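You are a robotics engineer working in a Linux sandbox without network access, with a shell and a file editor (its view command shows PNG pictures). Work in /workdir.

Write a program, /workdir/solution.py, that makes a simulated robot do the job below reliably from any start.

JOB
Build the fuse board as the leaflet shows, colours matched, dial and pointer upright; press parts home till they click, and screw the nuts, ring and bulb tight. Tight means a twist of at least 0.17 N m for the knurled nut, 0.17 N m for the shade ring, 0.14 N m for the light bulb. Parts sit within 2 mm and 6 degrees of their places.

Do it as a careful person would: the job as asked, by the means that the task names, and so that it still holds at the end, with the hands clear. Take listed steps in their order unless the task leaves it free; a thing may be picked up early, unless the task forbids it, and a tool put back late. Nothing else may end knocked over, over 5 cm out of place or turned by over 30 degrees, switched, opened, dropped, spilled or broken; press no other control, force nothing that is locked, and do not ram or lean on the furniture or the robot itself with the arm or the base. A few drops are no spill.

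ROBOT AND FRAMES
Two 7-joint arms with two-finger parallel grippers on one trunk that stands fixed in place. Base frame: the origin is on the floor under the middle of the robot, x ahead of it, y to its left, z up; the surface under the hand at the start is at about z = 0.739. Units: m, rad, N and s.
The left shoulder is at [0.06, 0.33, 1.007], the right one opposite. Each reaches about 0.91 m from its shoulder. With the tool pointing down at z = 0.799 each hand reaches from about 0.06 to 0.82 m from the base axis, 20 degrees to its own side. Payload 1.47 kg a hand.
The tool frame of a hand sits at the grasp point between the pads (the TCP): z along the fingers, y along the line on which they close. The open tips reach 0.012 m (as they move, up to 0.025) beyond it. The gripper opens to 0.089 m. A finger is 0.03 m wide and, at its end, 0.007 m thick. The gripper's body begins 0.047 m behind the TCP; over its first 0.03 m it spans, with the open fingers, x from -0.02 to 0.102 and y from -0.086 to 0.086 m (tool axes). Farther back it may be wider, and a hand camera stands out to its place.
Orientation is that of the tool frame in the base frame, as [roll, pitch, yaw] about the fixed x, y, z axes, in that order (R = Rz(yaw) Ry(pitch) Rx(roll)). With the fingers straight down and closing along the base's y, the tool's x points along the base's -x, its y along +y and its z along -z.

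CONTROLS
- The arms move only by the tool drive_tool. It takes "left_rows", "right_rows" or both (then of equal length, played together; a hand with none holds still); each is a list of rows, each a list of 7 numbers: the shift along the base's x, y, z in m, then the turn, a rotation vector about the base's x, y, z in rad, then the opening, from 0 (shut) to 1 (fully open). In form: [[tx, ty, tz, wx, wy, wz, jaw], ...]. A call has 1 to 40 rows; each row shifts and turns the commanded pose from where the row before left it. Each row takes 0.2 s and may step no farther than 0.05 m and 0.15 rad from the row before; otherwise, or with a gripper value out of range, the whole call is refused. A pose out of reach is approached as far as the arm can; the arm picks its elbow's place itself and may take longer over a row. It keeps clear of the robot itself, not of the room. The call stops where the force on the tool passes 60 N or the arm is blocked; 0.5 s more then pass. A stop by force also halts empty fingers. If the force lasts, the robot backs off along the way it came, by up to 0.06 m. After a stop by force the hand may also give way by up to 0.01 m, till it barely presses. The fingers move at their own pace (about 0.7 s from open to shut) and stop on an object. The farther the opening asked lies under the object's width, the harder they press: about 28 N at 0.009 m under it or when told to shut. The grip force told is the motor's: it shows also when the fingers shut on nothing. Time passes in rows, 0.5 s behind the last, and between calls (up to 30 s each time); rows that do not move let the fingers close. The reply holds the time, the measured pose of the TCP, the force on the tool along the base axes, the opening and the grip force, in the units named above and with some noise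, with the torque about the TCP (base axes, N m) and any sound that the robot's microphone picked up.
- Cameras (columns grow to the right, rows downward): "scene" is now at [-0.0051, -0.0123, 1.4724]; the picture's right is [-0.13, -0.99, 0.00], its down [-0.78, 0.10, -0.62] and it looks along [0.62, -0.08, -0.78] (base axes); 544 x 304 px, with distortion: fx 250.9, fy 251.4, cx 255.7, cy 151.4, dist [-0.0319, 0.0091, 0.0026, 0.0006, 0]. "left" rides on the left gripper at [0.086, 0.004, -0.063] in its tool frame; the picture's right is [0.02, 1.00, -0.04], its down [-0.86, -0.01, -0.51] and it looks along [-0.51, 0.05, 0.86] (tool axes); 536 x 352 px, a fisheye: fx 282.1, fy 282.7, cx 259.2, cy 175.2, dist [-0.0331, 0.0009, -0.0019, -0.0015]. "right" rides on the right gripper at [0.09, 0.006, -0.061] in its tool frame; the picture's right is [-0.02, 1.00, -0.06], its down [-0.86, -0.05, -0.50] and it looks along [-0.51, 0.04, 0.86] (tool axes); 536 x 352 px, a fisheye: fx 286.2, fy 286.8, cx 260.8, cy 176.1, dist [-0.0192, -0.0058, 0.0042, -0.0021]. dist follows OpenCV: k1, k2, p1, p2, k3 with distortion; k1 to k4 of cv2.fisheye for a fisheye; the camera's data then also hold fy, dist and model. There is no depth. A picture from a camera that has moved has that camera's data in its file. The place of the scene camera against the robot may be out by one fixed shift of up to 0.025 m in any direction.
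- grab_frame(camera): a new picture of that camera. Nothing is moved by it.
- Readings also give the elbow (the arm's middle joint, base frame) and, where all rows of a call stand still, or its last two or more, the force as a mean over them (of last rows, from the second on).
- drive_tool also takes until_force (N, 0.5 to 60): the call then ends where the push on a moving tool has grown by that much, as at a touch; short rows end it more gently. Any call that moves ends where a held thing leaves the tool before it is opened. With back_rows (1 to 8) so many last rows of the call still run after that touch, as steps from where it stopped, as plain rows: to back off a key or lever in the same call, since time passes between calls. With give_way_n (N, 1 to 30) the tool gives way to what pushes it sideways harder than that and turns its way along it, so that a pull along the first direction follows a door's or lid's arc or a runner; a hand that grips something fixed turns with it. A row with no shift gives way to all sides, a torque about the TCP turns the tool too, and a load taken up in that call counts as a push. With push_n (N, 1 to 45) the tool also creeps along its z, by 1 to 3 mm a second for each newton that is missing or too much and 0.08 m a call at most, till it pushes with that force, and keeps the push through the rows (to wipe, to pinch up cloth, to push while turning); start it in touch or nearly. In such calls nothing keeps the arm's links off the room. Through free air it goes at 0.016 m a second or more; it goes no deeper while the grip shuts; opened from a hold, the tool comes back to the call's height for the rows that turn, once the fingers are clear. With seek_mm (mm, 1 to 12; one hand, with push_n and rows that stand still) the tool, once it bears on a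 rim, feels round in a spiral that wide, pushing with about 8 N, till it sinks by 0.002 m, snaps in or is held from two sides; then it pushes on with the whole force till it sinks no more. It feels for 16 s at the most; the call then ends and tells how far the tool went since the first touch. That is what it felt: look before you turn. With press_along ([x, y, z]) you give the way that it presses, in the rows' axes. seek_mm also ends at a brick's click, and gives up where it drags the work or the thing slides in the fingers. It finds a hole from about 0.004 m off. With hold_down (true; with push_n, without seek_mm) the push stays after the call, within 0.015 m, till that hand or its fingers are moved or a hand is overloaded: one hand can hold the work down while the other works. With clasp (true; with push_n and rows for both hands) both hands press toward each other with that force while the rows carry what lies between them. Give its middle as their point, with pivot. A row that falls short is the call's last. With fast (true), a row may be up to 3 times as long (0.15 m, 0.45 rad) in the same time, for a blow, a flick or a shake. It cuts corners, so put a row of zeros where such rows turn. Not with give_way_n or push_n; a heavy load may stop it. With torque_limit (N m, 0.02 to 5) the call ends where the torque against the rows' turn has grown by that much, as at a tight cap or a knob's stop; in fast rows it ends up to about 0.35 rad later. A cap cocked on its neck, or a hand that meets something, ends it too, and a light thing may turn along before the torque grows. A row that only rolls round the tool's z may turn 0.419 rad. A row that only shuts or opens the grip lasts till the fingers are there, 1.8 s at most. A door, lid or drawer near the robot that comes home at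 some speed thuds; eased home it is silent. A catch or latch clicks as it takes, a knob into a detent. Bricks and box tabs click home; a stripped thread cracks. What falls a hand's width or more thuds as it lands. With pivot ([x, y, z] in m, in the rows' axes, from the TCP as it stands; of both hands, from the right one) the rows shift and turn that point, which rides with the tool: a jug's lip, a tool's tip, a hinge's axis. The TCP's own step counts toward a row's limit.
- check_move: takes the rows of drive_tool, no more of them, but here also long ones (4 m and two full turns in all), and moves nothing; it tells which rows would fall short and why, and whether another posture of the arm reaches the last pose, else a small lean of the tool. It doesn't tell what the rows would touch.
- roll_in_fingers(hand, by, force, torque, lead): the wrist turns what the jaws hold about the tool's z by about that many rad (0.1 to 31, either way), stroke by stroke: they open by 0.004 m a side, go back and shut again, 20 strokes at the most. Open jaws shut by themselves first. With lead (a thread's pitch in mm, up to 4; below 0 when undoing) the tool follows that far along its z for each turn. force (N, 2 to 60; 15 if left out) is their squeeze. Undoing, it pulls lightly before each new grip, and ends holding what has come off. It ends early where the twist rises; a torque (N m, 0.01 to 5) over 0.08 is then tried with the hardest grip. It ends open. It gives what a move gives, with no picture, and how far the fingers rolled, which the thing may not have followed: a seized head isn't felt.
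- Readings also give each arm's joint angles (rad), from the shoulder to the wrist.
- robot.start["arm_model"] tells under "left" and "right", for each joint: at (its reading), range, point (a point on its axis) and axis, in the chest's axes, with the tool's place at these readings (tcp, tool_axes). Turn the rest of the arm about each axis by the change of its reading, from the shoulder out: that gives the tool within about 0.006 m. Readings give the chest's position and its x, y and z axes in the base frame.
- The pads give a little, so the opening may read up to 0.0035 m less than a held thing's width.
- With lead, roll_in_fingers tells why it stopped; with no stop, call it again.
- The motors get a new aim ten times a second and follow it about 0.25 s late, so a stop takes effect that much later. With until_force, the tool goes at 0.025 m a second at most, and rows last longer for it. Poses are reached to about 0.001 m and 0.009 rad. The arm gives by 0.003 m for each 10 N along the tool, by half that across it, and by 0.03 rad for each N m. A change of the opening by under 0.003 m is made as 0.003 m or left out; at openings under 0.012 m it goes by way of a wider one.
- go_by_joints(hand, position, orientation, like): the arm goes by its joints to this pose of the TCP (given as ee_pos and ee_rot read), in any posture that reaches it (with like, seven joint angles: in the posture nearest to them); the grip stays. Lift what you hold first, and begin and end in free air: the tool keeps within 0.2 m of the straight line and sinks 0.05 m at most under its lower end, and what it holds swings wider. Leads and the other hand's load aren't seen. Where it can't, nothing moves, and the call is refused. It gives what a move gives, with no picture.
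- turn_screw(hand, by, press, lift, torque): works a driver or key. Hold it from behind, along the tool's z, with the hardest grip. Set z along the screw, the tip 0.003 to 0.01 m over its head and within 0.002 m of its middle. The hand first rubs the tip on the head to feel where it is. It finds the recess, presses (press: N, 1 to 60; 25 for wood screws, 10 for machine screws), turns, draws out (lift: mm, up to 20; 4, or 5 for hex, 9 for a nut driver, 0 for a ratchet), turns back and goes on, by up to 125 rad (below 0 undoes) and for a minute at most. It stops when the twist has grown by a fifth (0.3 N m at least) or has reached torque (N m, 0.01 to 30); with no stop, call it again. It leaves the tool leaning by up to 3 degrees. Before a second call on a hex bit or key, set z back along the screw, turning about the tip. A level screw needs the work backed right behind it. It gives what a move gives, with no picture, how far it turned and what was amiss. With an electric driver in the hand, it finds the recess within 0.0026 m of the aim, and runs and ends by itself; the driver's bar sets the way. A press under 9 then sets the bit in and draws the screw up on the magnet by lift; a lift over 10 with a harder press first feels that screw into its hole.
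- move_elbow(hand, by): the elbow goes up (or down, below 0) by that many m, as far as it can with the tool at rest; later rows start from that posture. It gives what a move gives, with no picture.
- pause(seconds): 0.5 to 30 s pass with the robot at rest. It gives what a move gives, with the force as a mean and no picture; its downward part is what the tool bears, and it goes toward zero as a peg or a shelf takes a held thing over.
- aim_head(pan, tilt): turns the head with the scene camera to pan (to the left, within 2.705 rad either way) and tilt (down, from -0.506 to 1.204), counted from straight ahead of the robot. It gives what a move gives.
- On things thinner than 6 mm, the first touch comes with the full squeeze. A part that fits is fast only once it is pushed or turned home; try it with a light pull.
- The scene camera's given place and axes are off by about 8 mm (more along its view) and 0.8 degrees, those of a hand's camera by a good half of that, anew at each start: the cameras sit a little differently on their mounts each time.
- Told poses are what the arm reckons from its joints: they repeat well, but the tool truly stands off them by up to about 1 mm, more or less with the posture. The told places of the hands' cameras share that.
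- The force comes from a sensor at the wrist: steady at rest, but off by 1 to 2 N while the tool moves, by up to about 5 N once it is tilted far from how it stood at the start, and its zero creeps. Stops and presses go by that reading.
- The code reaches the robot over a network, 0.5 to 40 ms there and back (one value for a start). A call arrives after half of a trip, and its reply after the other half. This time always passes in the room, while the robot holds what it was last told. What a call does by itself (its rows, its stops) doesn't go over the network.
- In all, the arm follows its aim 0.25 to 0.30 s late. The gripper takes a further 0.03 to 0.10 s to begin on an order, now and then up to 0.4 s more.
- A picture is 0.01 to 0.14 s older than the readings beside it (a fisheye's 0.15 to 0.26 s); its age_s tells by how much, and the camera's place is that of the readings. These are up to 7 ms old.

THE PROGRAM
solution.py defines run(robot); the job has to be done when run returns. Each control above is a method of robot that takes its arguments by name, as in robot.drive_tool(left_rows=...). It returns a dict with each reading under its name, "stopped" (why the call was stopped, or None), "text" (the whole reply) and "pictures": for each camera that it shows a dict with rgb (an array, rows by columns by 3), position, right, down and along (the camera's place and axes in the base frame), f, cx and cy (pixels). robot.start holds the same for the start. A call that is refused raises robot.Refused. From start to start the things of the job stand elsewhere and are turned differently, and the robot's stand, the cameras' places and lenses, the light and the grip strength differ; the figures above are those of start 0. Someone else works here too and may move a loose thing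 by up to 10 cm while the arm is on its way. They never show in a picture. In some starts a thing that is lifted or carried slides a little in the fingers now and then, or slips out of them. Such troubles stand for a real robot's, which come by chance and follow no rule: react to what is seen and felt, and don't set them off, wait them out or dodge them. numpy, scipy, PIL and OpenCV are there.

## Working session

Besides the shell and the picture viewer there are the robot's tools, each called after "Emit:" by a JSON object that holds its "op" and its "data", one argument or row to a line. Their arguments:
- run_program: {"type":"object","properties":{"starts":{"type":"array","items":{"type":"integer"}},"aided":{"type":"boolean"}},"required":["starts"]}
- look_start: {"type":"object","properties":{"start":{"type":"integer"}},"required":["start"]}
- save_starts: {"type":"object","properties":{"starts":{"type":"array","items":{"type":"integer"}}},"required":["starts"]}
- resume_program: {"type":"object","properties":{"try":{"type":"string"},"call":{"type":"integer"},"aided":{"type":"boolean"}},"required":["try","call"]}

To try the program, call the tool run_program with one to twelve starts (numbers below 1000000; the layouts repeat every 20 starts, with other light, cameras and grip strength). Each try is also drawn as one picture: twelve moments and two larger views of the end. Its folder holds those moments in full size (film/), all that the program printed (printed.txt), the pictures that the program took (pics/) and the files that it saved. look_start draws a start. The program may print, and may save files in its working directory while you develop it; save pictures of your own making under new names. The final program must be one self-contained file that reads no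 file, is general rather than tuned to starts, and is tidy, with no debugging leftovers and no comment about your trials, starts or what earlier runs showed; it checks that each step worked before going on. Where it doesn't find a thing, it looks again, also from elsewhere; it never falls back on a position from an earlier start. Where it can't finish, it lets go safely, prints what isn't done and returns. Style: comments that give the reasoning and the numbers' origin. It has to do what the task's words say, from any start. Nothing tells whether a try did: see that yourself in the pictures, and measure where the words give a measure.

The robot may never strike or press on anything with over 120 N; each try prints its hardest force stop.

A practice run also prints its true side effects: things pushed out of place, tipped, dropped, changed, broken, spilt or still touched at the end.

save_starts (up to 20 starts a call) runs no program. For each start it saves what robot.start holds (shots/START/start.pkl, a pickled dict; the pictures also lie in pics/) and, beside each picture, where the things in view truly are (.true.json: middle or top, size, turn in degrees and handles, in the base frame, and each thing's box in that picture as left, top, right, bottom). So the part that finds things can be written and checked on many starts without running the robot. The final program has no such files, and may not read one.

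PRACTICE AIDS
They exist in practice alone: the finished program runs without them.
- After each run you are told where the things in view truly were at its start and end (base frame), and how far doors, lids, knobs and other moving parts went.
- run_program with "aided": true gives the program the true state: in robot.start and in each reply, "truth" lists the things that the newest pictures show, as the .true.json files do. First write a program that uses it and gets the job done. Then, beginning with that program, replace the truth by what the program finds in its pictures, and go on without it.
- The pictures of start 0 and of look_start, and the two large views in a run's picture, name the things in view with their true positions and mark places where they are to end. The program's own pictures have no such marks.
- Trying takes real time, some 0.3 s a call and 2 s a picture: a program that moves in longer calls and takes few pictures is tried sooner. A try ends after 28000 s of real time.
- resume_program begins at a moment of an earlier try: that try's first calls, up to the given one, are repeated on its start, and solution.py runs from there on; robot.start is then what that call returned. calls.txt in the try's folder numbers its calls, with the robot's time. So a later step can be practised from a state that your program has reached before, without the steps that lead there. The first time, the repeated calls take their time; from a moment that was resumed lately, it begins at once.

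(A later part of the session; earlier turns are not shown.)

```bash
cd /workdir && cat src/l_job.py
```

```text
# ---------------------------------------------------------------------------------------------
# The job.

FIRM = 48               # N; push fits take up to 42
THREAD = 7 * MM         # ring and bulb stand this high before they are turned
TIGHTER = 0.06          # N m more than the job asks, for what the wrist misreads
MOST_SETBACKS = 16      # in a row


class Job:
    def __init__(self, scene):
        self.scene, self.bench, self.ear = scene, scene.bench, scene.ear
        self.setbacks, self.faults = 0, []

    def build(self):
        scene = self.scene
        for step in STEPS:
            for _ in range(30 * len(step.places)):
                if scene.open_seats(step.name) and self.setbacks < MOST_SETBACKS:
                    try:
                        self.advance(step)
                    except (Trouble, ValueError, cv2.error) as trouble:     # a poor picture can also break a fit
                        print(f'{step.name}: {trouble}; trying again')
                        self.setbacks += 1
                        self.free_hands()
            if scene.open_seats(step.name):
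                raise Trouble(f'the {step.name} could not be fitted')
        if not self.near_home(scene.board, 0.04):
            with contextlib.suppress(Trouble):
                self.shift_board(lambda board: self.near_home(board, 0.025))
        try:
            self.check_carriers()
        except Trouble as trouble:
            print(f'the carriers could not be felt once more: {trouble}')
        self.mend()

    def check_carriers(self):
        """They stand tall in weak clips, where a mere brush tips them unheard. So each is felt once more."""
        arm = self.hand_over(self.scene.board[:3, 3] + 0.08 * Z)
        self.watch_board(arm)
        for seat in (seat for seat in self.scene.done if seat.step.name == CARRIER):
            arm, top = self.hover_over_top(arm, seat)
            if arm.feel_to(raised(top, -4 * MM), 0.012) > 4.6 * MM:
                say('carrier proud', (arm.tool - top)[2, 3] / MM)  # DEV
                arm.press(FIRM * 2 / 3, lambda: False)
            arm.rise_to(top[2, 3] + seat.entry + 0.04)

    def near_home(self, board, limit):
        home = self.scene.home
        return distance(board, home) < limit and 0.1 * angle_between(board[:3, 0], home[:3, 0]) < limit

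    def advance(self, step):
        """Moves one part of this step: to its seat, or to where it is better placed for that."""
        scene = self.scene
        if scene.board_lost:
            scene.find_board_again()
        self.mend()
        if self.setbacks % 5 == 4 or not scene.loose(step.name):
            self.setbacks += self.setbacks % 5 == 4
            scene.review(step.name)
        if not scene.loose(step.name):
            raise Trouble('it is nowhere to be seen')
        part = sorted(scene.loose(step.name), key=lambda part: part.seated)[-1]
        say('=====', step.name)  # DEV
        self.bring_within_reach(part)
        try:
            if part.stays:
                return self.fasten(part, self.hand_over(part.spot), self.seat_for(part))
            move, seat = self.approach(part, lambda: self.plan(part))
            if move.arm:
                self.run_errand(part, move, seat)
            else:
                self.make_room(part)
        except Gone as gone:
            self.free_hands()
            scene.look_for(gone.part, gone.place)
            raise

    def run_errand(self, part, move, seat):
        scene = self.scene
        errand = Errand(scene, part, move, max(1, self.setbacks / 4))
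        errand.take()
        try:
            errand.insert(seat) if move.final else errand.set_down(move.drop)
        except Trouble:
            errand.check_hold()
            errand.set_down(move.pick)
            raise
        if move.final:
            self.fasten(part, move.arm, seat, part.kind.name == NUT and self.run_down(move.arm, part, seat))
        elif all(part.pose[2, :3] @ rest[2, :3] < 0.999 for rest in part.kind.rests):
            scene.look_for(part, part.spot)

    def seat_for(self, part):
        """The open seat whose colour the part bears, or the one that it stays in."""
        seats = self.scene.open_seats(part.kind.name)
        if part.stays:
            return min(seats, key=lambda seat: distance(self.scene.board @ seat.pose, part.pose))
        return max(seats, key=lambda seat: part.tints.get(seat.colour, 0))

    def plan(self, part):
        scene, seat = self.scene, self.seat_for(part)
        scene.furnish(part)
        planner = Planner(scene.arms, self.bench, part.kind, 0.1 * self.setbacks * (self.setbacks > 1))
        return planner.next_move(part, planner.in_seat(seat, scene.board)), seat

    def bring_within_reach(self, part):
        """Draws the board nearer, if no hand can work at the part's seat, or a stretched one keeps failing there."""
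        scene, seat = self.scene, self.seat_for(part)

        def stretch(board):
            return remoteness(apply(board, seat.pose[:3, 3]))

        scene.furnish(part)
        planner = Planner(scene.arms, self.bench, part.kind)
        if (self.setbacks % 5 == 3 and stretch(scene.board) > 0.67 if part.seated
                else not planner.suits(planner.in_seat(seat, scene.board))):
            self.shift_board(lambda board: stretch(board) < stretch(scene.board) - 0.02)

    def approach(self, part, plan):
        """Brings a hand over the part, and plans the move by what its camera sees from there."""
        looked = None
        for tries in range(6):
            if tries < 5:
                move, seat = plan()
            if not (arm := move.arm):
                break
            hover, joints = raised(move.pick, RISE), arm.postures(move.pick[None], RISE)[0]
            say('plan %.2f' % move.cost, arm.side, 'lean %.0f>%.0f' % tuple(angle_between(T[:3, 2], -Z) / DEG * np.sign(T[2, 0] + 1e-6) for T in (move.pick, move.drop)), 'w%.1f o%.1f' % (move.width / MM, move.opening / MM), move.final, move.drop[:3, 3], seat and seat.colour and (seat.colour, np.round(list(part.tints.values()), 1)))  # DEV
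            if arm is looked and distance(arm.tool, hover) < 0.03 and np.abs(joints - arm.joints).max() < 0.6:
                arm.move(hover, gap=move.opening)
                break
            arm.other.park()
            arm.open()
            arm.travel(joints)
            if not self.scene.confirm(part, arm.look()):
                raise Gone('it was not where it had been', part)
            looked = arm
        return move, seat

    def make_room(self, part):
        """Where no grip suits a part: first a closer look, then it or what is next to it is moved away."""
        scene = self.scene
        for jitter in (0.1, 1.0):
            if not scene.confirm(part, scene.overlook(part.spot, 0.2, jitter)):
                raise Gone('it was not where it had been', part)
        if self.plan(part)[0].arm:
            return
        gap = scene.beyond_board(part.spot)
        near = [(np.linalg.norm(other.spot - part.spot) - other.kind.shape.radius, other)
                for other in scene.parts if other is not part and other.kind.pinches]
        near = [thing for span, thing in sorted(near + [(gap, None)], key=lambda n: n[0]) if 0 < span < 0.13]
        if gap < 0 or not near or self.setbacks % 4 == 3:
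            self.sweep(part)
        elif other := near[self.setbacks % len(near)]:
            self.set_aside(other)
        else:
            self.shift_board(
                lambda board: scene.beyond_board(apply(scene.board @ inverse(board), part.spot)) > gap + 0.025)
        raise Trouble('no grip suited it')

    def sweep(self, part):
        """Pushes a part out into the open with the shut fingertips."""
        bench, level = self.bench, part.ground - self.bench.top
        self.scene.furnish(part)
        outline = apply(part.pose, part.kind.shape.outer) - part.spot
        core, height = part.spot + 0.5 * outline * (1, 1, 0) + 3 * MM * Z, 0.3 * outline[:, 2].max()
        room = cv2.distanceTransform((bench.maps[0] < level + 3 * MM).astype('u1'), cv2.DIST_L2, 5) * CELL
        room = room.clip(None, 0.05) * (bench.maps[0] > level - 3 * MM)      # not off the panel's edge
        holes = [apply(self.scene.board, seat.pose[:3, 3]) for seat in self.scene.seats if seat.step.home < 0]
        tools, shifts, costs = [], [], []
        for spin in SPINS:
            path = np.multiply.outer(np.arange(1, 11) * 0.01, way := spin[:3, 0])
            free = bench.headroom(core + path[:, None], 0).min(1) > 0
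            for hole in holes:
                free &= np.linalg.norm((part.spot + path - hole)[:, :2], axis=1) > 0.045
            worth = np.cumprod(free) * (1 + room[tuple(bench.cells(part.spot + path).T)] - 0.05 * path @ way
                                        - remoteness(part.spot + path).clip(0.75))
            # The shut fingers push with their edges, 15 mm from the middle, or with their backs.
            for quarter, lean in itertools.product(range(4), np.arange(-3, 4) * 15 * DEG):
                start = part.spot + ((outline @ way).min() - (0.019, 0.014)[quarter % 2]) * way
                tools.append(pose(start + (height + 0.015 * abs(lean)) * Z) @ spin
                             @ tool_down(quarter * np.pi / 2, lean) @ pose(-fingertip(0) * Z))
                shifts.append(path[worth.argmax()])
                hand = bench.hand_room(np.array([nudged(tools[-1], k * shifts[-1]) for k in (0, 0.3, 0.6, 1)]), 0)
                cost = abs(lean) - 100 * worth.max() - 200 * min(0, hand.min()) + CHANCE.random()
                costs.append(cost if free[0] and hand.min() > -8 * MM else np.inf)
        self.scene.furnish()
        arm, tool = self.hover_over(np.array(tools), np.array(costs), RISE, 0, self.hand_over(part.spot))
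        shift = shifts[np.abs(tools - tool).sum((1, 2)).argmin()]
        say('SWEEP', shift / MM, 'lean %.0f' % (angle_between(tool[:3, 2], -Z) / DEG))  # DEV
        arm.feel_to(tool, 0.03)
        arm.drive(2 * MM * Z * bool(arm.stopped))
        arm.drive(shift, step=0.004, until_force=TOUCH)
        arm.drive(-4 * MM * unit(shift))
        raise Gone('it had to be pushed into the open', part, part.spot + shift)

    def set_aside(self, part):
        def plan():
            self.scene.furnish()
            planner = Planner(self.scene.arms, self.bench, part.kind)
            aside = planner.on_bench(part.kind.resting(part.pose))
            self.scene.furnish(part)
            return planner.take(part, aside), None

        if (move := self.approach(part, plan)[0]).arm:
            self.run_errand(part, move, None)

    def shift_board(self, suits):
        """Slides the board to the nearest free place that suits, held by its studs or by the block on them."""
        scene, bench, mm = self.scene, self.bench, self.scene.scale * MM
        bench.furnish(scene.things()[1:], scene.things()[:1])
        area = np.mgrid[-170:171:10, -115:116:10, 0:1].reshape(3, -1).T * mm
        shifts = np.mgrid[-8:9, -8:9, 0:1].reshape(3, -1).T * 0.01
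        changes = sorted(itertools.product(shifts, np.arange(-2, 3) * 7 * DEG),
                         key=lambda change: np.linalg.norm(change[0]) + 0.06 * abs(change[1]))
        free = [nudged(scene.board, shift, yaw * Z) for shift, yaw in changes
                if all(bench.headroom(apply(nudged(scene.board, k * shift, k * yaw * Z), area), 0).min() > -MM
                       for k in (1, 0.5))]
        goal = next(filter(suits, free), None)
        scene.furnish()
        handle = Part(scene.kinds[BLOCK if any(seat.step.name == BLOCK for seat in scene.done) else STUDS], {},
                      scene.board @ pose(np.array([*NEUTRAL_AT, PANEL_TOP]) * mm))
        stage = Stage(handle.pose[None], handle.ground)
        move = Planner(scene.arms, bench, handle.kind).moves(stage, stage)[0]
        if goal is None or not (arm := move.arm):
            raise Trouble('the board is awkwardly placed and cannot be moved')
        say('SHIFT BOARD', (goal - scene.board)[:2, 3], turn_of(goal @ inverse(scene.board))[2] / DEG)  # DEV
        grasp = inverse(scene.board) @ move.pick
        arm.other.park()
        arm.open()
        arm.travel(arm.postures(move.pick[None], RISE)[0])
        self.watch_board(arm)
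        arm.move(raised(scene.board @ grasp, RISE), gap=move.opening)
        if arm.feel_to(scene.board @ grasp) < 3 * MM:
            arm.drive(gap=0)
            arm.move(goal @ grasp, step=0.004, rows=8, until_force=20)
            moved = arm.tool @ inverse(grasp)
            scene.move_board(nudged(scene.board, (moved - scene.board)[:3, 3] * (1, 1, 0),
                                    turn_of(moved @ inverse(scene.board)) * Z))
            arm.drive(gap=move.opening)
        arm.rise_to(move.pick[2, 3] + RISE)
        self.watch_board(arm)

    def hand_over(self, point):
        """Brings a hand to where its camera sees this point, and tells which."""
        side = self.scene.overlook(point, 0.24).side
        return next(arm for arm in self.scene.arms if arm.side == side)

    def watch_board(self, arm):
        arm.open()
        view = arm.look()
        if not self.scene.follow_board(view):
            self.scene.find_board_again()
        self.scene.furnish()
        return view

    def free_hands(self):
        """Lifts and opens the hands; what one still holds is first lowered till it rests."""
        for arm in self.scene.arms:
            if arm.jaw == 0 and arm.gap > 5 * MM:
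                arm.feel_to(raised(arm.tool, self.bench.top - arm.tool[2, 3]))
                arm.drive(gap=arm.gap + SLACK / 2)
            arm.rise_to(min(arm.tool[2, 3] + RISE, self.bench.top + 0.16))
            arm.open()

    def hover_over(self, tools, costs, rise, gap, arm, crosswise=0, twist=0):
        """Brings a hand, this one if it can, over the cheapest of these poses. Tells which hand and pose.

        crosswise weighs that the fingers close across the arm, the way in which it gives most.
        twist is how far the wrist should still be able to turn.
        """
        costs = costs + 0.2 * self.setbacks * CHANCE.random(len(costs))
        costs[self.bench.hand_room(raised(tools, 0.03), gap) <= 0] = np.inf
        for arm in (arm, arm.other):
            joints = arm.postures(tools, rise)
            totals = np.nan_to_num(costs + 0.3 * np.abs(joints - arm.joints).max(1), nan=np.inf, posinf=np.inf)
            totals += crosswise * np.abs(tools[:, :3, 1] @ unit(tools[0, :3, 3] - SHOULDER[arm.side]))
            totals += 3 * (joints[:, 6] * JOINT_SIGN[arm.side][6] + twist > JOINT_HIGH[6])
            if totals[best := totals.argmin()] < np.inf:
                arm.other.park()
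                if np.abs(joints[best] - arm.joints).max() > 0.4:
                    arm.travel(joints[best])
                arm.reach(raised(tools[best], rise), gap=gap)
                return arm, raised(tools[best], arm.bias)
        raise Trouble('it is out of reach')

    def fasten(self, part, arm, seat, tight=False):
        """Drives a part home that sits in its seat. tight: it has already borne its twist."""
        step, ear = seat.step, self.ear
        for attempt in range(4):
            view = self.stand_back(arm, part)
            arm, top = self.hover_over_top(arm, seat)
            proud = self.feel_top(arm, part, seat, top)
            touch = proud  # DEV
            if step.clicks and ear.clicks < 1 and -3 * MM < proud < seat.entry:
                if part.kind.symmetry == ONE_WAY:
                    self.check_heading(part, view)
                arm.press(FIRM, lambda: ear.clicks >= 1 or arm.tool[2, 3] < top[2, 3] - 3 * MM)
                proud = self.feel_top(arm, part, seat, top)
            say('PRESS', step.name, 'lean %.0f touch %.1f end %.1f' % (angle_between(top[:3, 2], -Z) / DEG, touch / MM, proud / MM), ear.clicks - step.clicks)  # DEV
            arm.rise_to(top[2, 3] + seat.entry + 0.04)
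            # A click is surer than a height, and teaches the arm what it misjudges heights by.
            leeway = 6 if step.clicks else 2.5 + min(2, self.setbacks / 2)
            if (tight or not step.pitch) and ear.clicks >= step.clicks and abs(proud) < leeway * MM:
                arm.bias += proud / 2 * step.clicks
                break
            if proud < -3 * MM:
                raise Gone('it is not in its seat', part)
            if attempt == 3 or proud > (seat.let_go or seat.entry + 2 * MM):
                # Lifted from their threads, ring and bulb would tear the holder out.
                part.stays = step.let_go > 0 and proud < THREAD - 2 * MM
                raise Trouble('it did not go home')
            if step.pitch:
                arm, tight = self.screw(arm, part, seat, attempt)
        self.scene.tick_off(part, seat)
        self.setbacks = 0
        say('fastened', step.name, seat.colour)  # DEV

    def stand_back(self, arm, part):
        """Lifts the hand off a seated part, and sees where the board is by now."""
        arm.rise_to(min(arm.tool[2, 3] + RISE, apply(part.pose, part.kind.shape.outer)[:, 2].max() + 0.06))
        view = self.watch_board(arm)
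        say('seated', check(view, part.kind, part.pose))  # DEV
        self.mend()
        return view

    def mend(self):
        """Presses home again what was heard to pop out, trying the parts nearest to where that was."""
        scene, ear = self.scene, self.ear
        if ear.clicks >= 0:
            return
        suspects = sorted((seat for seat in scene.done if seat.step.clicks),
                          key=lambda seat: distance(scene.board @ seat.pose, ear.popped_at))
        for seat in suspects[:1 + self.setbacks][:4]:
            arm = self.hand_over(apply(scene.board, seat.pose[:3, 3]))
            self.watch_board(arm)
            say('MEND', seat.step.name)  # DEV
            with contextlib.suppress(Trouble):
                arm, top = (self.straddle_ring if seat.step.name == HOLDER else self.hover_over_top)(arm, seat)
                arm.feel_to(raised(top, -4 * MM))
                if self.setbacks % 2:
                    arm.drive(gap=0)        # steadies the fingers, though the ring then takes some of the push
                arm.press(FIRM, lambda: ear.clicks >= 0 or arm.tool[2, 3] < top[2, 3] - 3 * MM)
                arm.drive(gap=arm.gap + 2 * SLACK * (arm.gap > 5 * MM))
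                arm.rise_to(top[2, 3] + 0.11)
                self.watch_board(arm)
            if ear.clicks >= 0:
                return
        if self.setbacks < 6:
            raise Trouble('a fitted part has come loose')
        ear.clicks = 0
        self.faults.append(f'the {suspects[0].step.name} may have come loose')

    def straddle_ring(self, arm, seat):
        """Brings the fingertips over the holder's flange, on either side of the ring that hides the rest of it.

        Tells the hand, and its pose when it touches the flange. It leans far over, to pass the bulb.
        """
        scene, width = self.scene, self.scene.kinds[RING].pinches[0].width
        flange = raised(scene.board @ seat.pose, 18 * scene.scale * MM)
        tools = np.array([flange @ spin @ tool_down(0, lean * DEG) @ pose((0.014, 0, -fingertip(width)))
                          for lean in (56, 64) for spin in SPINS])
        rooms = self.bench.hand_room(raised(tools, 4 * MM), width + 2 * SLACK)
        costs = np.where(rooms > 0, CHANCE.random(len(tools)), np.inf)
        arm, tool = self.hover_over(tools, costs, 0.11, width + 2 * SLACK, arm, 3)
        arm.feel_to(raised(tool, 7 * MM))
        arm.drive(gap=width + MM)
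        return arm, tool

    def check_heading(self, part, view):
        T = fit(part.kind.shape, part.pose, [view], UPRIGHT, others=self.scene.things(part))
        say('heading %.1f' % (turn_of(T @ inverse(self.scene.board))[2] / DEG))  # DEV
        # The job allows 6 degrees, and the picture tells it to about one.
        if angle_between(T[:3, 1], self.scene.board[:3, 1]) > min(5, 3.5 + self.setbacks / 5) * DEG:
            part.pose, part.stays = T, False
            raise Trouble('it sits askew')

    def hover_over_top(self, arm, seat):
        """Brings fingertips over a seated part. Tells the hand, and its pose when it touches the part at home."""
        home = self.scene.board @ seat.pose
        # Open fingers splay under a push; they only serve to feel for the ring round the holder's neck.
        gap, spins, rolls, tools, costs = 1.9 * seat.rim * (seat.step.name == RING), SPINS, [0], [], []
        leans, rim = np.arange(-4, 5) * 8 * DEG, seat.rim * (gap == 0)
        if seat.step.name == BASE:
            spins, leans, rolls = SPINS[::12], [0], leans       # the fingers' ends have to bridge its slot
        for spin, lean, roll in itertools.product(spins, leans, rolls):
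            # Leaning fingers touch with the lowest edge of their ends.
            edge = (-0.014 * np.sign(lean), 0.0065 * np.sign(roll), fingertip(gap))
            tools.append(home @ spin @ pose((-rim * np.sign(lean), 0, seat.top))
                         @ tool_down(0, lean) @ turn(roll * X) @ inverse(pose(edge)))
            costs.append(4 * abs(lean) + 3 * abs(roll))
        return self.hover_over(np.array(tools), np.array(costs), seat.entry + 0.04, gap, arm)

    def feel_top(self, arm, part, seat, top):
        """Tells, and takes into its pose, how far a seated part stands proud."""
        known = (part.pose - self.scene.board @ seat.pose)[2, 3]
        proud = arm.feel_to(raised(top, -4 * MM), known + 0.008) - 4 * MM
        part.rest_at(raised(part.pose, max(0, proud) - known), part.ground)
        return proud

    def screw(self, arm, part, seat, attempt):
        """Comes down round a seated part and screws it home. Tells the hand, and whether the part is tight.

        A rolling wrist wanders by a millimetre, which levers the holder out of its clips; they bear
        0.5 N m. So ring and bulb are run down by light strokes, and only gripped for the last twist.
        """
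        scene, home, width = self.scene, self.scene.board @ seat.pose, part.kind.pinches[0].width
        leans, tools, costs = np.arange(-3, 4) * 8 * DEG * (part.kind.name != NUT), [], []
        for spin, lean in itertools.product(SPINS, leans):
            # The pads meet the part 8 mm from their tips, which stay clear of what is below.
            height = max(seat.floor + 0.01 + 0.015 * abs(lean), seat.top - 0.022)
            tools.append(home @ spin @ pose(height * Z) @ tool_down(0, lean) @ pose((0.008 - fingertip(width)) * Z))
            costs.append(4 * abs(lean))
        scene.furnish(part)
        rooms = [self.bench.hand_room(np.array([nudged(T, side * STROKE * cross(Z, T[:3, 1])) for T in tools]),
                                      width + SLACK) for side in (-0.5, 0.5)]
        costs = costs - 500 * np.min(rooms, 0).clip(None, 0)
        scene.furnish()
        arm, tool = self.hover_over(np.array(tools), costs, 0.05, width + SLACK, arm, 6, 0.8)
        if arm.feel_to(tool) > 3 * MM:
            return arm, False
        if part.kind.name == NUT:
            return arm, self.run_down(arm, part, seat)
        strokes = (part.pose - home)[2, 3] / (seat.step.pitch * MM) * np.pi * width / STROKE
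        # Strokes that skid on a part which is already home shake the holder loose, too.
        arm.stroke(int(np.clip(strokes - 3, 1, 10)) if strokes > 1.2 or attempt > 1 else 0, 1.0 + 0.6 * attempt)
        return arm, arm.twist(seat.step.twist + TIGHTER, width, home[:3, 3])

    def run_down(self, arm, part, seat):
        """Rolls the nut between the upright fingers down its stud. Tells whether it is tight."""
        width, twist = part.kind.pinches[0].width, seat.step.twist + TIGHTER
        height = part.pose[2, 3] + seat.floor + 2 * MM + fingertip(width)
        if arm.feel_to(raised(arm.tool, height - arm.tool[2, 3])) > 3 * MM:
            return False
        for _ in range(5):
            start = arm.tool[2, 3]
            arm.call('roll_in_fingers', hand=arm.side, by=31, torque=twist, lead=seat.step.pitch)
            say('SCREW went %.1f' % ((start - arm.tool[2, 3]) / MM), arm.stopped)  # DEV
            sank = arm.tool[2, 3] < start - MM
            if arm.stopped or not sank:
                arm.drive(spin=arm.winding(1.0) * Z, gap=width + SLACK)
                if arm.twist(twist, width, arm.tool[:3, 3]):
                    return True
            if not sank:
                break
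        return False


def run(robot):
    scene = Scene(robot)
    job = Job(scene)
    try:
        scene.explore(robot.start)
        job.build()
    except Trouble as trouble:
        job.faults.append(str(trouble))
    for finish in (job.free_hands, *(arm.park for arm in scene.arms)):
        with contextlib.suppress(Trouble):
            finish()
    if scene.seats:
        job.faults.append('still to be fitted: ' + ', '.join(seat.step.name for seat in scene.seats))
    print('Not done: ' + '; '.join(job.faults) if job.faults else 'The fuse board is built.')
    SCENE.append(scene)  # DEV
```

```bash
cd /workdir && cat src/j_scene.py
```

```text
# ---------------------------------------------------------------------------------------------
# What lies where.

def footprint(shape, T):
    return cv2.convexHull((apply(T, shape.outer)[:, :2] / MM).astype('f4'))


def overlap(a, b):
    return cv2.intersectConvexConvex(a, b)[0] / min(cv2.contourArea(a), cv2.contourArea(b))


class Seat:
    def __init__(self, step, place, scale):
        self.step, self.colour = step, None
        self.entry, self.floor, self.top, self.rim, self.let_go = (
            length * scale * MM for length in (step.entry, step.floor, step.top, step.rim, step.let_go))
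        self.pose = pose(np.array([*place, PANEL_TOP + step.home]) * scale * MM)


class Scene:
    """The board with what is built on it, its open seats, and the loose parts."""

    def __init__(self, robot):
        self.bench, self.ear = Bench(), Ear()
        self.finder = Finder(self.bench)
        self.arms = left, right = [Arm(robot, side, self.bench, self.ear) for side in SHOULDER]
        left.other, right.other = right, left
        self.parts, self.seats, self.done, self.doubts = [], [], [], []
        self.built, self.board_lost = None, False

    def things(self, but=None):
        board = [(self.built, self.board)] if self.built else []
        return board + [(part.kind.shape, part.pose) for part in self.parts if part is not but]

    def furnish(self, taken=None):
        self.bench.furnish(self.things(taken), [(taken.kind.shape, taken.pose)] if taken else [])

    def chart(self, views):
        self.bench.clear[:] = TALLEST
        for view in views:
            self.bench.carve(view)
        if not self.seats:
            self.bench.find_wall()
        self.furnish()

    def survey(self, jitter=0.0):
        """Pictures of the whole bench, each arm taking its own half."""
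        views = []
        for arm, ys in zip(self.arms, ((0.5, 0.29, 0.08), (-0.47, -0.27, -0.07))):
            arm.other.park()
            for x, y in [(0.4, y) for y in ys] + [(0.72, y) for y in ys[::-1]]:
                point = np.r_[(x, y) + jitter * CHANCE.uniform(-0.2, 0.2, 2), self.bench.top]
                if point @ self.bench.wall[0] < self.bench.wall[1] - 0.03:
                    with contextlib.suppress(Trouble):
                        views.append(arm.look_at(point, 0.32, jitter))
                        self.bench.carve(views[-1])
                        self.bench.find_wall()
                        self.furnish()
        arm.park()
        return views

    def explore(self, start):
        bench, views = self.bench, [arm.view(start) for arm in self.arms]
        bench.learn_wood(views)
        self.chart(views)
        for jitter in (0, 0.3, 0.5):
            views += self.survey(jitter)
            errors = {side: rough_camera_error([v for v in views if v.side == side]) for side in SHOULDER}
            for view in views:
                view.correct(errors[view.side])
            with contextlib.suppress(Trouble):
                self.board, self.scale = calibrate(*self.finder.find_board(views), views, errors)
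                shape = draw_board().scaled(self.scale)
                say('board', self.board[:3, 3], self.scale, [round(v.agreement(shape, self.board), 2) for v in views])  # DEV
                if max(view.agreement(shape, self.board) for view in views) > 0.5:
                    break
        else:
            raise Trouble('the board was not found')
        self.built, self.home, bench.top = shape, self.board, self.board[2, 3]
        for arm in self.arms:
            arm.camera_error = errors[arm.side]
        bench.learn_wood(views)
        self.chart(views)
        self.finder.learn_panel(self.built, self.board, views)
        self.kinds = make_kinds(self.scale)
        self.seats = [Seat(step, place, self.scale) for step in STEPS for place in step.places]
        colours = self.finder.patch_colours(self.board, self.scale, views)
        for name in (LAMP, BASE, CARRIER):
            for seat, colour in zip(self.open_seats(name), colours):
                seat.colour = colour
        say('colours', colours)  # DEV
        self.take_stock(views)

    def review(self, name, views=()):
        """Forgets where the loose things were and surveys the bench anew, above all for this kind."""
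        views = [*views, *self.survey(0.3)]
        self.find_board_again(views)
        self.parts = [part for part in self.parts if part.seated]
        self.chart(views)
        self.take_stock(views, name)

    def open_seats(self, name):
        return [seat for seat in self.seats if seat.step.name == name]

    def loose(self, name):
        return [part for part in self.parts if part.kind.name == name]

    def beyond_board(self, points):
        """How far outside the board's outline the points lie."""
        local = np.abs(apply(inverse(self.board), points)[..., :2])
        return (local - np.multiply(BOARD_SIZE, self.scale * MM / 2)).max(-1)

    def take_stock(self, views, name=None, near=None):
        """Searches the pictures for the parts that are missing.

        With a name, only for that kind: it may have fallen, so also tipped over and on the board.
        Grain and shadows pass for a part up to a merit of 0.5, so less only counts as the best of the whole bench.
        """
        bench = self.bench
        missing = {kind: len(self.open_seats(kind.name)) + (kind.name == STAND) - len(self.loose(kind.name))
                   for kind in self.kinds.values()}
        wanted = [(kind, rest) for kind in missing if missing[kind] > 0
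                  for rest in (range(len(kind.rests)) if kind.name == name else [kind.lies])]
        spots = bench.grid(16)[cv2.blur((bench.maps[0] == 0).astype('f4'), (41, 41))[::16, ::16] > 0.05]
        spots = spots[self.beyond_board(spots) > -0.02]
        if name:
            panel = bench.grid(16, PANEL_TOP * self.scale * MM)
            spots = np.vstack([spots, panel[self.beyond_board(panel) < 0.02]])
        spots = spots[remoteness(spots) < 0.95]
        if near is not None:
            spots = spots[np.linalg.norm((spots - near)[:, :2], axis=1) < 0.25]
        fitted = [footprint(self.kinds[seat.step.name].shape, self.board @ seat.pose) for seat in self.done]
        found = [(merit, Part(kind, tints, T))
                 for merit, kind, tints, T in self.finder.search(wanted, spots, views, self.things())
                 if all(overlap(footprint(kind.shape, T), outline) < 0.5 for outline in fitted)]
        for seat in self.open_seats(name):
            found += self.look_in(seat, views, near)
        found = [(merit * self.trust(part), part) for merit, part in found]
        least = 0.3 if near is None else 0.5
        for merit, part in sorted(found, key=lambda f: -f[0]):
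            on_panel = part.ground > bench.top + 0.01
            if on_panel == (self.beyond_board(part.spot) < 0) and missing[part.kind] > 0 and merit > least:
                outline = footprint(part.kind.shape, part.pose)
                if all(overlap(outline, footprint(*thing)) < 0.15 for thing in self.things()[int(on_panel):]):
                    missing[part.kind] -= 1
                    self.parts.append(part)
                    say('found', part.kind.name, part.spot, '%.2f tilt %.0f' % (merit, angle_between(part.pose[:3, 2], Z) / DEG))  # DEV
        self.furnish()

    def trust(self, part):
        """A sighting counts less among the other job's things at the far right, and where it has misled before."""
        doubts = sum(kind is part.kind and np.linalg.norm(spot - part.spot) < 0.02 for kind, spot in self.doubts)
        return 0.8 ** (doubts + 2 * (part.spot[1] < -0.68))

    def look_in(self, seat, views, lost_at):
        """Sightings (merit, part) of a part that has dropped into this seat.

        It shows poorly there. So if it was lost right above, that is reason enough to go and feel.
        """
        kind, home, found = self.kinds[seat.step.name], self.board @ seat.pose, []
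        above = lost_at is not None and np.linalg.norm((lost_at - home[:3, 3])[:2]) < 0.012
        views = self.finder.best_views(home[:3, 3] + 0.04 * Z, views, (), 2)
        for share in (0.1, 0.4, 0.7) if views else ():
            T = raised(home, share * seat.entry)
            part = Part(kind, self.finder.tints(self.finder.tones_of(kind.shape, T, views, TINT)), T)
            part.rest_at(fit(kind.shape, T, views, FREE[2:3], others=self.things()), home[2, 3] + seat.floor)
            part.stays = above or seat.colour in (None, max(part.tints, key=part.tints.get))
            likeness = self.finder.merit(kind.shape, part.pose, views, self.things())
            found.append((max(likeness - 0.1, 0.51 * above), part))
        return found

    def overlook(self, point, span, jitter=0.0):
        """A picture of a point by the nearer arm, or else by the other."""
        for arm in sorted(self.arms, key=lambda arm: np.linalg.norm(SHOULDER[arm.side] - point)):
            with contextlib.suppress(Trouble):
                arm.other.park()
                view = arm.look_at(point, span, jitter)
                self.bench.carve(view)
                return view
        raise Trouble('no view of that place')

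    def look_for(self, part, near):
        """Looks for a part that is gone: from two sides where it was last, then over the whole bench."""
        self.forget(part)
        if near is None:
            self.doubts.append((part.kind, near := part.spot))
        name, near = part.kind.name, np.r_[near[:2], self.bench.top]
        known, views = len(self.loose(name)), []
        with contextlib.suppress(Trouble):
            views += [self.overlook(near, 0.26, 0.05)]
            if self.beyond_board(near) < 0 and not self.follow_board(views[0]):
                self.find_board_again()
            views += [self.overlook(near, 0.26, 1.0)]
        self.take_stock(views, name, near)
        if len(self.loose(name)) == known:
            self.review(name, views)

    def confirm(self, part, view):
        """Takes a part's pose from a close look; tells whether it is there at all."""
        kind, others = part.kind, self.things(part)
        self.bench.carve(view)
        best = expected = self.finder.examine(kind, part.pose, [view], others)
        terms, rivals = self.finder.terms, []  # DEV
        if not part.seated:
            rivals = self.finder.search([(kind, rest) for rest in range(len(kind.rests))], [part.spot], [view], others)
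            # It takes more to show that the part lies on another face than that it has shifted.
            best = max([expected, *rivals],
                       key=lambda s: s[0] + 0.04 * (s is expected) + 0.05 * (s[3][2, :3] @ part.pose[2, :3] > 0.9))
        merit, _, tints, T = best
        say('confirm', kind.name, '%.2f' % expected[0], terms.round(2), 'rivals', [('%.2f' % r[0], int(angle_between(r[3][:3, 2], Z) / DEG)) for r in rivals[:3]], 'moved', ((T - part.pose)[:2, 3] / MM).round(1), check(view, kind, T))  # DEV
        if merit > 0.33:
            part.tints, part.pose = tints, T
        return merit > 0.33 or part.seated

    def tick_off(self, part, seat):
        self.built.join(part.kind.shape, seat.pose)
        self.seats.remove(seat)
        self.done.append(seat)
        self.ear.clicks = 0
        self.forget(part)

    def forget(self, part):
        self.parts.remove(part)
        self.furnish()

    def move_board(self, T):
        self.bench.vacate(self.things()[:1])
        for part in self.parts:
            if part.ground > self.bench.top + 0.01:
                part.pose = T @ inverse(self.board) @ part.pose
        self.board = T

    def follow_board(self, view, in_hand=()):
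        """Takes the board's pose from a close look; tells whether it is about where it was.

        A part that feels for its seat may shove it by some millimetres.
        """
        others, best, agreement = [*in_hand, *self.things()[1:]], self.board, 0
        for shift in [0 * X, *0.007 * circle(6)]:
            T = fit(self.built, nudged(self.board, shift), [view], FLAT, (9, 6, 4, 3, 2, 2), others)
            if (a := view.agreement(self.built, T, others)) > agreement:
                best, agreement = T, a
            if agreement > 0.68:
                break
        say('board moved', ((best - self.board)[:2, 3] / MM).round(1), (turn_of(best @ inverse(self.board))[2] / DEG).round(2), 'agree %.2f' % agreement)  # DEV
        if agreement > 0.48:
            self.move_board(best)
        return agreement > 0.48

    def find_board_again(self, views=None):
        self.board_lost = True
        views = views or [self.overlook(self.board[:3, 3], 0.38, jitter) for jitter in (0.1, 0.5)]
        fits = [fit(self.built, T, views, FLAT, (12, 12, 9, 9, 6, 6, 4, 3, 2))
                for T in (self.board, *self.finder.find_moved_board(self.board, self.scale, views))]
        agreements = np.array([[view.agreement(self.built, T) for view in views] for T in fits])
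        best = agreements.sum(1).argmax()
        say('board found again', fits[best][:2, 3], agreements[best].round(2))  # DEV
        if agreements[best].max() < 0.48:
            raise Trouble('the board is not in sight')
        self.move_board(fits[best])
        self.board_lost = False
        self.furnish()
```

```bash
cd /workdir && cat src/k_errand.py src/i_plan.py
```

```text
# ---------------------------------------------------------------------------------------------
# One move of one part.

CHAMFER = 2.2 * MM      # a part that is deeper than this has found its seat


class Gone(Trouble):
    """The part is to be looked for: near the place where it has got to, or else near where it was missed."""

    def __init__(self, why, part, place=None):
        super().__init__(why)
        self.part, self.place = part, place


class Errand:
    """patience widens what passes for a sound hold, once that has been refused a few times."""

    def __init__(self, scene, part, move, patience=1.0):
        self.scene, self.part, self.move, self.patience = scene, part, move, patience
        self.arm, self.shape, self.held = move.arm, part.kind.shape, move.held

    def holds(self):
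        return self.arm.jaw == 0 and self.arm.gap > 5 * MM

    def check_hold(self):
        if self.arm.stopped:
            self.arm.drive(rows=3)      # emptied fingers take a moment to shut
        if not self.holds():
            raise Gone('it slipped out of the fingers', self.part, self.last_held_at)
        self.last_held_at = (self.arm.tool @ self.held)[:3, 3]

    def in_hand(self, view, before):
        """The held part's seeming pose in the tool's frame, and how far off before that is (pixels).

        One camera can't tell where along its line of sight the part is, so this only serves to
        notice a slide, not to make up for it.
        """
        x, y, z = view.tool[:3, :3].T
        freedom = np.array([np.r_[x, 0, 0, 0], np.r_[y, 0, 0, 0], np.r_[z, 0, 0, 0], np.r_[0, 0, 0, y]])
        before = view.tool @ before
        fits = [fit(self.shape, before, [view], freedom, (3, 3, 2, 2))]
        fits += [fit(self.shape, nudged(before, slide * (x + z)), [view], freedom, (9, 6, 4, 3, 2))
                 for slide in (0, 3 * MM, -3 * MM, 6 * MM)]
        merits = [view.agreement(self.shape, T) + 0.15 * (T is fits[0]) for T in fits]
        best = fits[np.argmax(merits)]
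        shift = view.project(apply(best, self.shape.outer)) - view.project(apply(before, self.shape.outer))
        say('in hand', np.round(merits, 2), 'px %.1f' % np.linalg.norm(shift, axis=1).mean(), check(view, self.part.kind, view.tool @ self.held))  # DEV
        return inverse(view.tool) @ best, np.linalg.norm(shift, axis=1).mean() if max(merits) > 0.35 else 12

    def grip(self):
        arm, move = self.arm, self.move
        # A stretched arm jerks, which can pass for a touch; a real one comes again.
        if all(arm.feel_to(move.pick, 0.02) > 3 * MM for _ in range(2)):
            self.scene.bench.bumps.append(move.pick)
            raise Trouble('the hand met something')
        if arm.stopped:
            arm.drive(1.5 * MM * Z)
        self.held = pose(apply(inverse(arm.tool), move.pick[:3, 3]) * (1, 0, 1)) @ move.held
        self.last_held_at = arm.tool[:3, 3]
        arm.drive(gap=0)
        if not self.holds():
            raise Gone('the fingers shut on nothing', self.part)
        # A long part may jam by its corners, which does no harm if it is only carried level.
        wider = 4 * MM * (not move.final and move.pick[2, :3] @ move.drop[2, :3] > 0.99)
        if abs(arm.gap - move.width - wider) > (2 if move.final else 4) * MM * self.patience + wider:
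            arm.drive(gap=move.opening)
            raise Trouble('the grip is askew')

    def is_caught(self, free):
        """Tries the held part with a light pull; free is the upward force on the hand in the air."""
        for _ in range(5):
            self.arm.drive(1.5 * MM * Z, rows=2)
            if self.arm.force[2] < free - 2:
                self.arm.drive(-1.5 * MM * Z)
                return True
        return False

    def take(self):
        arm, move, part = self.arm, self.move, self.part
        free = arm.force[2]
        self.grip()
        if move.final:
            self.seen, off = self.in_hand(arm.look(), self.held)
            if off > 8 * self.patience:
                arm.drive(gap=move.opening)
                raise Trouble('it is not held as planned')
        if part.seated and self.is_caught(free):
            part.stays = True
            arm.drive(gap=move.opening)
            raise Trouble('it is caught in its seat')
        self.scene.bench.vacate([(self.shape, part.pose)])
        arm.drive(RISE * Z, step=0.02)
        self.check_hold()

    def carry(self, drop):
        joints = self.arm.postures(drop[None], RISE)[0]
        try:
            if np.isnan(joints[0]):
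                raise Trouble('its place is out of reach')
            self.arm.travel(joints, apply(self.held, self.shape.outer[::3]))
        finally:
            self.check_hold()

    def set_down(self, drop):
        """Lowers the part onto the bench, or back to where it was taken, till it rests."""
        arm, part, back = self.arm, self.part, drop is self.move.pick
        self.carry(drop)
        left = arm.feel_to(raised(drop, -4 * MM), 0.012)
        say('set down at %.1f' % (left / MM - 4))  # DEV
        self.check_hold()
        if left > 0.016 and not back:
            arm.rise_to(drop[2, 3] + RISE)
            self.scene.bench.block([(self.shape, drop @ self.move.held)], left)
            raise Trouble('something is in the way')
        arm.drive(gap=arm.gap + SLACK)
        arm.rise_to(drop[2, 3] + RISE)
        if not back:
            part.rest_at(drop @ self.move.held)
            part.rest_at(raised(part.pose, self.scene.bench.top - part.ground))

    def work_in(self, home, seat):
        """Lowers the part into its seat. Tells whether it is in, and how far above home."""
        arm, goal, rim = self.arm, raised(home, seat.let_go), seat.entry - seat.let_go
        left = arm.feel_to(goal, rim + 0.004)
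        for _ in range(4):
            start = arm.tool[2, 3]
            if left < (3 * MM if seat.let_go else rim - 4 * MM) or not self.holds():
                break
            # On a chamfer a push is enough; on the flat it has to feel its way.
            arm.press(6, lambda: arm.tool[2, 3] < start - 1.5 * MM, seek=left > rim - CHAMFER)
            before, left = left, arm.feel_to(goal, rim)
            say('worked from %.1f to %.1f' % (before / MM, left / MM))  # DEV
            if left > before - MM:
                break
        return left < rim - CHAMFER, seat.let_go + left

    def thread_on(self, home):
        """Starts the nut on its stud with a short turn. It hardly sinks by that, so a pull has to tell."""
        arm, above = self.arm, self.arm.tool
        for aside in np.vstack([0 * X, 1.8 * MM * circle(6)[[0, 2, 4, 1, 3, 5]]]):
            arm.reach(nudged(raised(home, (above - home)[2, 3]), aside))
            free, left = arm.force[2], arm.feel_to(nudged(home, aside), 0.012)
            arm.drive(-2 * MM * Z, -0.5 * Z, pivot=(arm.tool[:3, :3] @ self.held[:3, 3]).tolist())
            caught = self.is_caught(free)
            say('thread', aside / MM, 'left %.1f' % (left / MM), caught)  # DEV
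            if caught or not self.holds():
                break
        return caught, left

    def insert(self, seat):
        """Sets the part into its seat and lets go of it."""
        arm, scene, part = self.arm, self.scene, self.part
        self.carry(self.move.drop)
        view, place = arm.look(), inverse(scene.board) @ self.move.drop @ self.move.held
        self.check_hold()
        if self.in_hand(view, self.seen)[1] > 3 * self.patience:
            raise Trouble('it has slid in the fingers')
        if not scene.follow_board(view, [(self.shape, arm.tool @ self.held)]):
            scene.board_lost = True
            raise Trouble('the board has been moved')
        place = scene.board @ place @ turn(arm.winding(0.7) * (part.kind.name == NUT) * Z)
        home = place @ inverse(self.held)
        arm.reach(raised(home, seat.entry + 0.012))
        is_in, left = self.thread_on(home) if part.kind.name == NUT else self.work_in(home, seat)
        say('insert left %.1f of %.1f' % (left / MM, seat.entry / MM))  # DEV
        self.check_hold()
        if not is_in:
            arm.rise_to(home[2, 3] + RISE)
            raise Trouble('it did not go in')
        arm.drive(gap=self.move.width + SLACK / 2)
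        part.rest_at(raised(place, min(left, THREAD) if seat.let_go else left), place[2, 3] + seat.floor)


# ---------------------------------------------------------------------------------------------
# The leaflet's steps, and how to bring a part to its seat.

# In the drawings' millimetres. places: on the panel. home: height of the part's underside over the
# panel. entry: how far above home it meets the rim or the pegs. floor: how far above its underside
# the fingers must keep. top: its height to the touch. rim: how far from its middle a hollow part has its wall.
# A screwed part has a pitch, and the twist (N m) that the job asks. Ring and bulb are let go some
# way above home: met by a stiff hand, their thread jerks the holder out of its clips.
Step = collections.namedtuple('Step', 'name places home entry floor top rim clicks pitch twist let_go',
                              defaults=(0, True, 0, 0, 0))
STEPS = (Step(BUSH, BUSHES_AT, -11.5, 11.5, 11.5, 21.4),
         Step(LAMP, [(x, LAMP_Y) for x in WAYS], -21, 21, 21, 39.1),
         Step(KNOB, [KNOB_AT], 0, 11.5, 0, 23),
         Step(METER, [METER_AT], -20, 20, 20, 34),
         Step(BASE, [(x, FUSE_Y) for x in WAYS], 0, 10, 0, 28.4),
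         Step(CARRIER, [(x, FUSE_Y) for x in WAYS], 12.2, 16, 16, 41),
         Step(BLOCK, [NEUTRAL_AT], 0, 29, 0, 18.2, clicks=False),
         Step(LINK, [NEUTRAL_AT], 18, 11, 0, 12.3, clicks=False),
         Step(NUT, STUDS_AT, 20.6, 8.4, 9, 18.7, clicks=False, pitch=1.75, twist=0.17),
         Step(HOLDER, [HOLDER_AT], -9, 9, 9, 47.4, rim=14.5),
         Step(RING, [HOLDER_AT], 9, 29, 1, 17.6, rim=19, clicks=False, pitch=3, twist=0.17, let_go=12),
         Step(BULB, [HOLDER_AT], 19, 19, 19, 71.9, clicks=False, pitch=3.6, twist=0.14, let_go=12))

RISE = 0.08                 # the tool comes down from, and leaves to, this height
SPINS = hinge(2, np.arange(24) * 15 * DEG)

# The arm takes the part at the tool pose pick, with this opening, and lets it go at drop. held is
# the part's pose in the tool's frame; final tells whether it goes to its seat.
Move = collections.namedtuple('Move', 'cost arm pick drop held width opening final')
NO_MOVE = Move(np.inf, *[None] * 7)


class Part:
    def __init__(self, kind, tints, T):
        self.kind, self.tints = kind, tints
        self.rest_at(T)

    def rest_at(self, T, ground=None):
        """With a ground, the part sits in a seat without being fast; else it lies on a flat."""
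        self.pose, self.seated = T, ground is not None
        self.stays = self.seated        # else it is to be taken up
        self.ground = ground if self.seated else apply(T, self.kind.shape.outer)[:, 2].min()

    @property
    def spot(self):
        return np.r_[apply(self.pose, self.kind.shape.middle)[:2], self.ground]


class Stage:
    """Poses of a part that differ only in place and heading, and what each costs from there on.

    The fingers keep above ground, and open by slack. The tool leans by max_lean at most, at
    lean_cost for each rad^2, and by max_roll sideways. A part that is brought here may be let go
    from as high as fall. The camera had best be near the focus. shy favours the grips for which
    the hand has to reach least far.
    """

    def __init__(self, poses, ground, costs=0.0, max_lean=62 * DEG, lean_cost=0.8, max_roll=15 * DEG,
                 slack=SLACK, fall=0.0, focus=None, shy=0):
        self.poses, self.ground, self.costs = poses, ground, costs + np.zeros(len(poses))
        self.max_lean, self.lean_cost, self.max_roll = max_lean, lean_cost, max_roll
        self.slack, self.fall, self.focus, self.shy = slack, fall, focus, shy


class Planner:
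    """Works back from the seat: upright on the bench, before that on its side, before that as it lies.

    A part is set down on the way if it has to be turned up, handed to the other arm or held anew.
    Costs count in such extra moves; jitter blurs them, so that a retry goes another way.
    """

    def __init__(self, arms, bench, kind, jitter=0.0):
        self.arms, self.bench, self.kind = arms, bench, kind
        self.twins = SPINS if kind.symmetry == ROUND or kind.name == METER else SPINS[::24 // kind.symmetry]
        self.whim = jitter * np.random.default_rng(int(100 * jitter)).normal(size=(3, 4)) * (0.2, 0.2, 0.2, 1)

    def grips(self, pinch, start, end):
        """For each lean, the best grip that suits both stages, its cost, and the fall that it needs."""
        good, costs = np.ones(len(pinch.tools), bool), pinch.costs
        points = np.vstack([finger_points(pinch.width + SLACK), BODY_POINTS])
        margins = np.where(np.arange(-len(points), 0) < -len(BODY_POINTS), 1.8 * MM, 14 * MM)
        for stage, allowed in ((start, 0), (end, end.fall)):
            up, falls = stage.poses[0][2] @ pinch.tools, np.zeros(len(good))
            lean = np.arccos(-up[:, 2].clip(-1, 1))
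            good &= (lean < stage.max_lean) & (np.abs(up[:, 1]) < np.sin(stage.max_roll))
            falls[good] = (stage.ground + margins - up[good, :3] @ points.T - up[good, 3:]).max(1).clip(0)
            good &= falls <= allowed
            costs = costs + stage.lean_cost * lean ** 2 + 2 * np.abs(up[:, 1]) + 200 * falls
        level = start.poses[0][:2, :3] @ pinch.tools[good, :3]
        order = np.flatnonzero(good)[np.argsort(costs[good] + start.shy * dot(level[..., 2], level[..., 3]))]
        chosen = order[np.unique(pinch.leans[order], return_index=True)[1]]
        return pinch.tools[chosen], costs[chosen], falls[chosen]

    def efforts(self, arm, stage, grips, width, falls=0.0):
        """What it costs the arm to have each grip (rows) on each of the stage's poses (columns)."""
        tools = stage.poses @ grips[:, None]
        tools[..., 2, 3] += np.reshape(falls, (-1, 1))
        tools = tools.reshape(-1, 4, 4)
        costs, opening = np.tile(stage.costs, len(grips)), min(FULL_GAP, width + stage.slack)
        flange = tools[:, :3, 3] - WRIST_TO_TCP[2] * tools[:, :3, 2]
        free = np.isfinite(costs) & (np.linalg.norm(flange - SHOULDER[arm.side], axis=1) < 0.725)
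        free[free] = self.bench.hand_room(tools[free], opening) > 0.5 * MM
        tools, costs[~free] = tools[free], np.inf
        joints = arm.postures(tools, RISE)
        # Better a roomy place, a bent elbow, a wrist bent forwards, and a short way.
        costs[free] += (0.25 * (self.bench.hand_room(tools, opening, 1) < 0)
                        + 2 * (1.1 - joints[:, 3]).clip(0) ** 2 + (np.abs(joints[:, 6]) - 2.5).clip(0)
                        + 0.5 * (0.6 - joints[:, 5]).clip(0, 0.6) + 0.7 * (joints[:, 5] < 0)
                        + 0.04 * np.abs(joints - arm.joints).max(1) + np.abs((tools[:, :3] * self.whim).sum((1, 2))))
        for bump in self.bench.bumps:
            costs[free] += np.abs((tools - bump) * (1, 1, 1, 15)).max((1, 2)) < 0.2
        if stage.focus is not None:
            costs[free] += 1.5 * np.linalg.norm(((tools @ arm.camera)[:, :3, 3] - stage.focus)[:, :2], axis=1)
        return np.nan_to_num(costs, nan=np.inf, posinf=np.inf).reshape(len(grips), -1)

    def moves(self, start, end, paired=False):
        """The cheapest move from each of one stage's poses to the next stage; if paired, to the same number."""
        best = [NO_MOVE] * len(start.poses)
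        for pinch in self.kind.pinches:
            grips, costs, falls = self.grips(pinch, start, end)
            for arm in self.arms if len(grips) and pinch.width < FULL_GAP - 4 * MM else ():
                taking = self.efforts(arm, start, grips, pinch.width) + costs[:, None]
                usable = np.flatnonzero(np.isfinite(taking).any(1))
                usable = usable[np.argsort(taking[usable].min(1))[:16]]
                if not len(usable):
                    continue
                leaving = self.efforts(arm, end, grips[usable], pinch.width, falls[usable])
                ends = np.arange(len(start.poses))[None] % len(end.poses) if paired else leaving.argmin(1)[:, None]
                totals = taking[usable] + np.take_along_axis(leaving, ends, 1)
                for i, k in enumerate(totals.argmin(0)):
                    if totals[k, i] < best[i].cost:
                        grip, goal = grips[usable[k]], end.poses[np.broadcast_to(ends, totals.shape)[k, i]]
                        best[i] = Move(totals[k, i], arm, start.poses[i] @ grip, raised(goal @ grip, falls[usable[k]]),
                                       inverse(grip), pinch.width, min(FULL_GAP, pinch.width + start.slack),
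                                       end.focus is not None)
        return best

    def on_bench(self, rest, **limits):
        spots = np.array([pose(at) for at in self.bench.free_spots(self.kind.shape.radius)])
        spins = SPINS if self.kind.name == METER else SPINS[::2]
        return Stage((spots[:, None] @ spins @ rest).reshape(-1, 4, 4), self.bench.top, **limits)

    def take(self, part, end, best=NO_MOVE):
        """The cheapest move of the part to a stage, if it beats the best so far."""
        poses = pose(part.spot) @ SPINS @ pose(-part.spot) @ part.pose
        period = 24 // len(self.twins) if abs(part.pose[2, 2]) > 0.98 else 24
        askew = np.abs((np.arange(24) + period // 2) % period - period // 2) * 15
        square = np.where(askew == 0, 0, np.inf)
        starts = [Stage(poses, part.ground, square), Stage(poses, part.ground, square + 0.7, slack=SLACK / 2)]
        if end.focus is None and not part.seated:
            # Wide open fingers can also take a part askew: it turns as they close. That extends the reach.
            starts += [Stage(poses, part.ground, np.where(askew <= most, cost + askew / 30, np.inf),
                             slack=slack, shy=shy)
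                       for cost, shy in ((1, 0), (2.5, 100), (3.5, 400)) for slack, most in ((0.055, 45), (0.025, 30))]
        for start in starts:
            if best.cost > start.costs.min() + end.costs.min():
                best = min(best, *self.moves(start, end, self.dial_matters(end)), key=lambda move: move.cost)
        return best

    def dial_matters(self, end):
        """The voltmeter can be taken from any side, but has to arrive with its dial upright."""
        return self.kind.name == METER and end.focus is not None

    def in_seat(self, seat, board):
        # Nuts are turned as they are held. The bulb can't stand on the bench, so it is set into
        # the holder with the tool leaning.
        leaning = {BULB: (85 * DEG, 0.3), NUT: (3 * DEG, 0)}.get(self.kind.name, (35 * DEG, 4))
        home = board @ seat.pose
        return Stage(home @ self.twins, home[2, 3] + seat.floor, 0, *leaning, slack=SLACK / 2, focus=board[:3, 3])

    def suits(self, stage):
        return any(move.arm for move in self.moves(stage, stage))

    def next_move(self, part, stage):
        kind, upright = self.kind, part.pose[2, 2] > 0.98
        best = self.take(part, stage) if not part.seated and (upright or kind.name == BULB) else NO_MOVE
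        rests = kind.rests[1:2] if kind.name == BULB else kind.rests[:1] if upright else kind.rests[:2]
        if not upright and all(part.pose[2, :3] @ rest[2, :3] < 0.99 for rest in rests):
            rests = rests + [kind.resting(part.pose)]
        for rest in rests:
            if best.cost < stage.costs.min() + (1.5 if upright else 2.2):
                break
            later, stage = stage, self.on_bench(rest, fall=0.007)
            stage.costs = 1 + np.array([move.cost for move in self.moves(stage, later, self.dial_matters(later))])
            best = self.take(part, stage, best)
        if not (best.arm or upright):
            return self.topple(part)
        if best.arm and kind.name == METER and upright:
            return best._replace(held=inverse(best.pick) @ part.pose)
        return best

    def topple(self, part):
        """What can't be turned up neatly is tilted that way as far as the hand can, and let go low."""
        axis = unit(cross(part.pose[:3, 2] + 0.05 * part.pose[:3, 0], Z))
        if self.kind.symmetry == HALF_TURN:
            axis = part.pose[:3, 1] * np.copysign(1, axis @ part.pose[:3, 1])
        for angle in (100, 80, 55):
            rest = self.kind.resting(turn(axis * angle * DEG) @ part.pose)
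            if (move := self.take(part, self.on_bench(rest, max_roll=58 * DEG, fall=0.025))).arm:
                break
        return move
```

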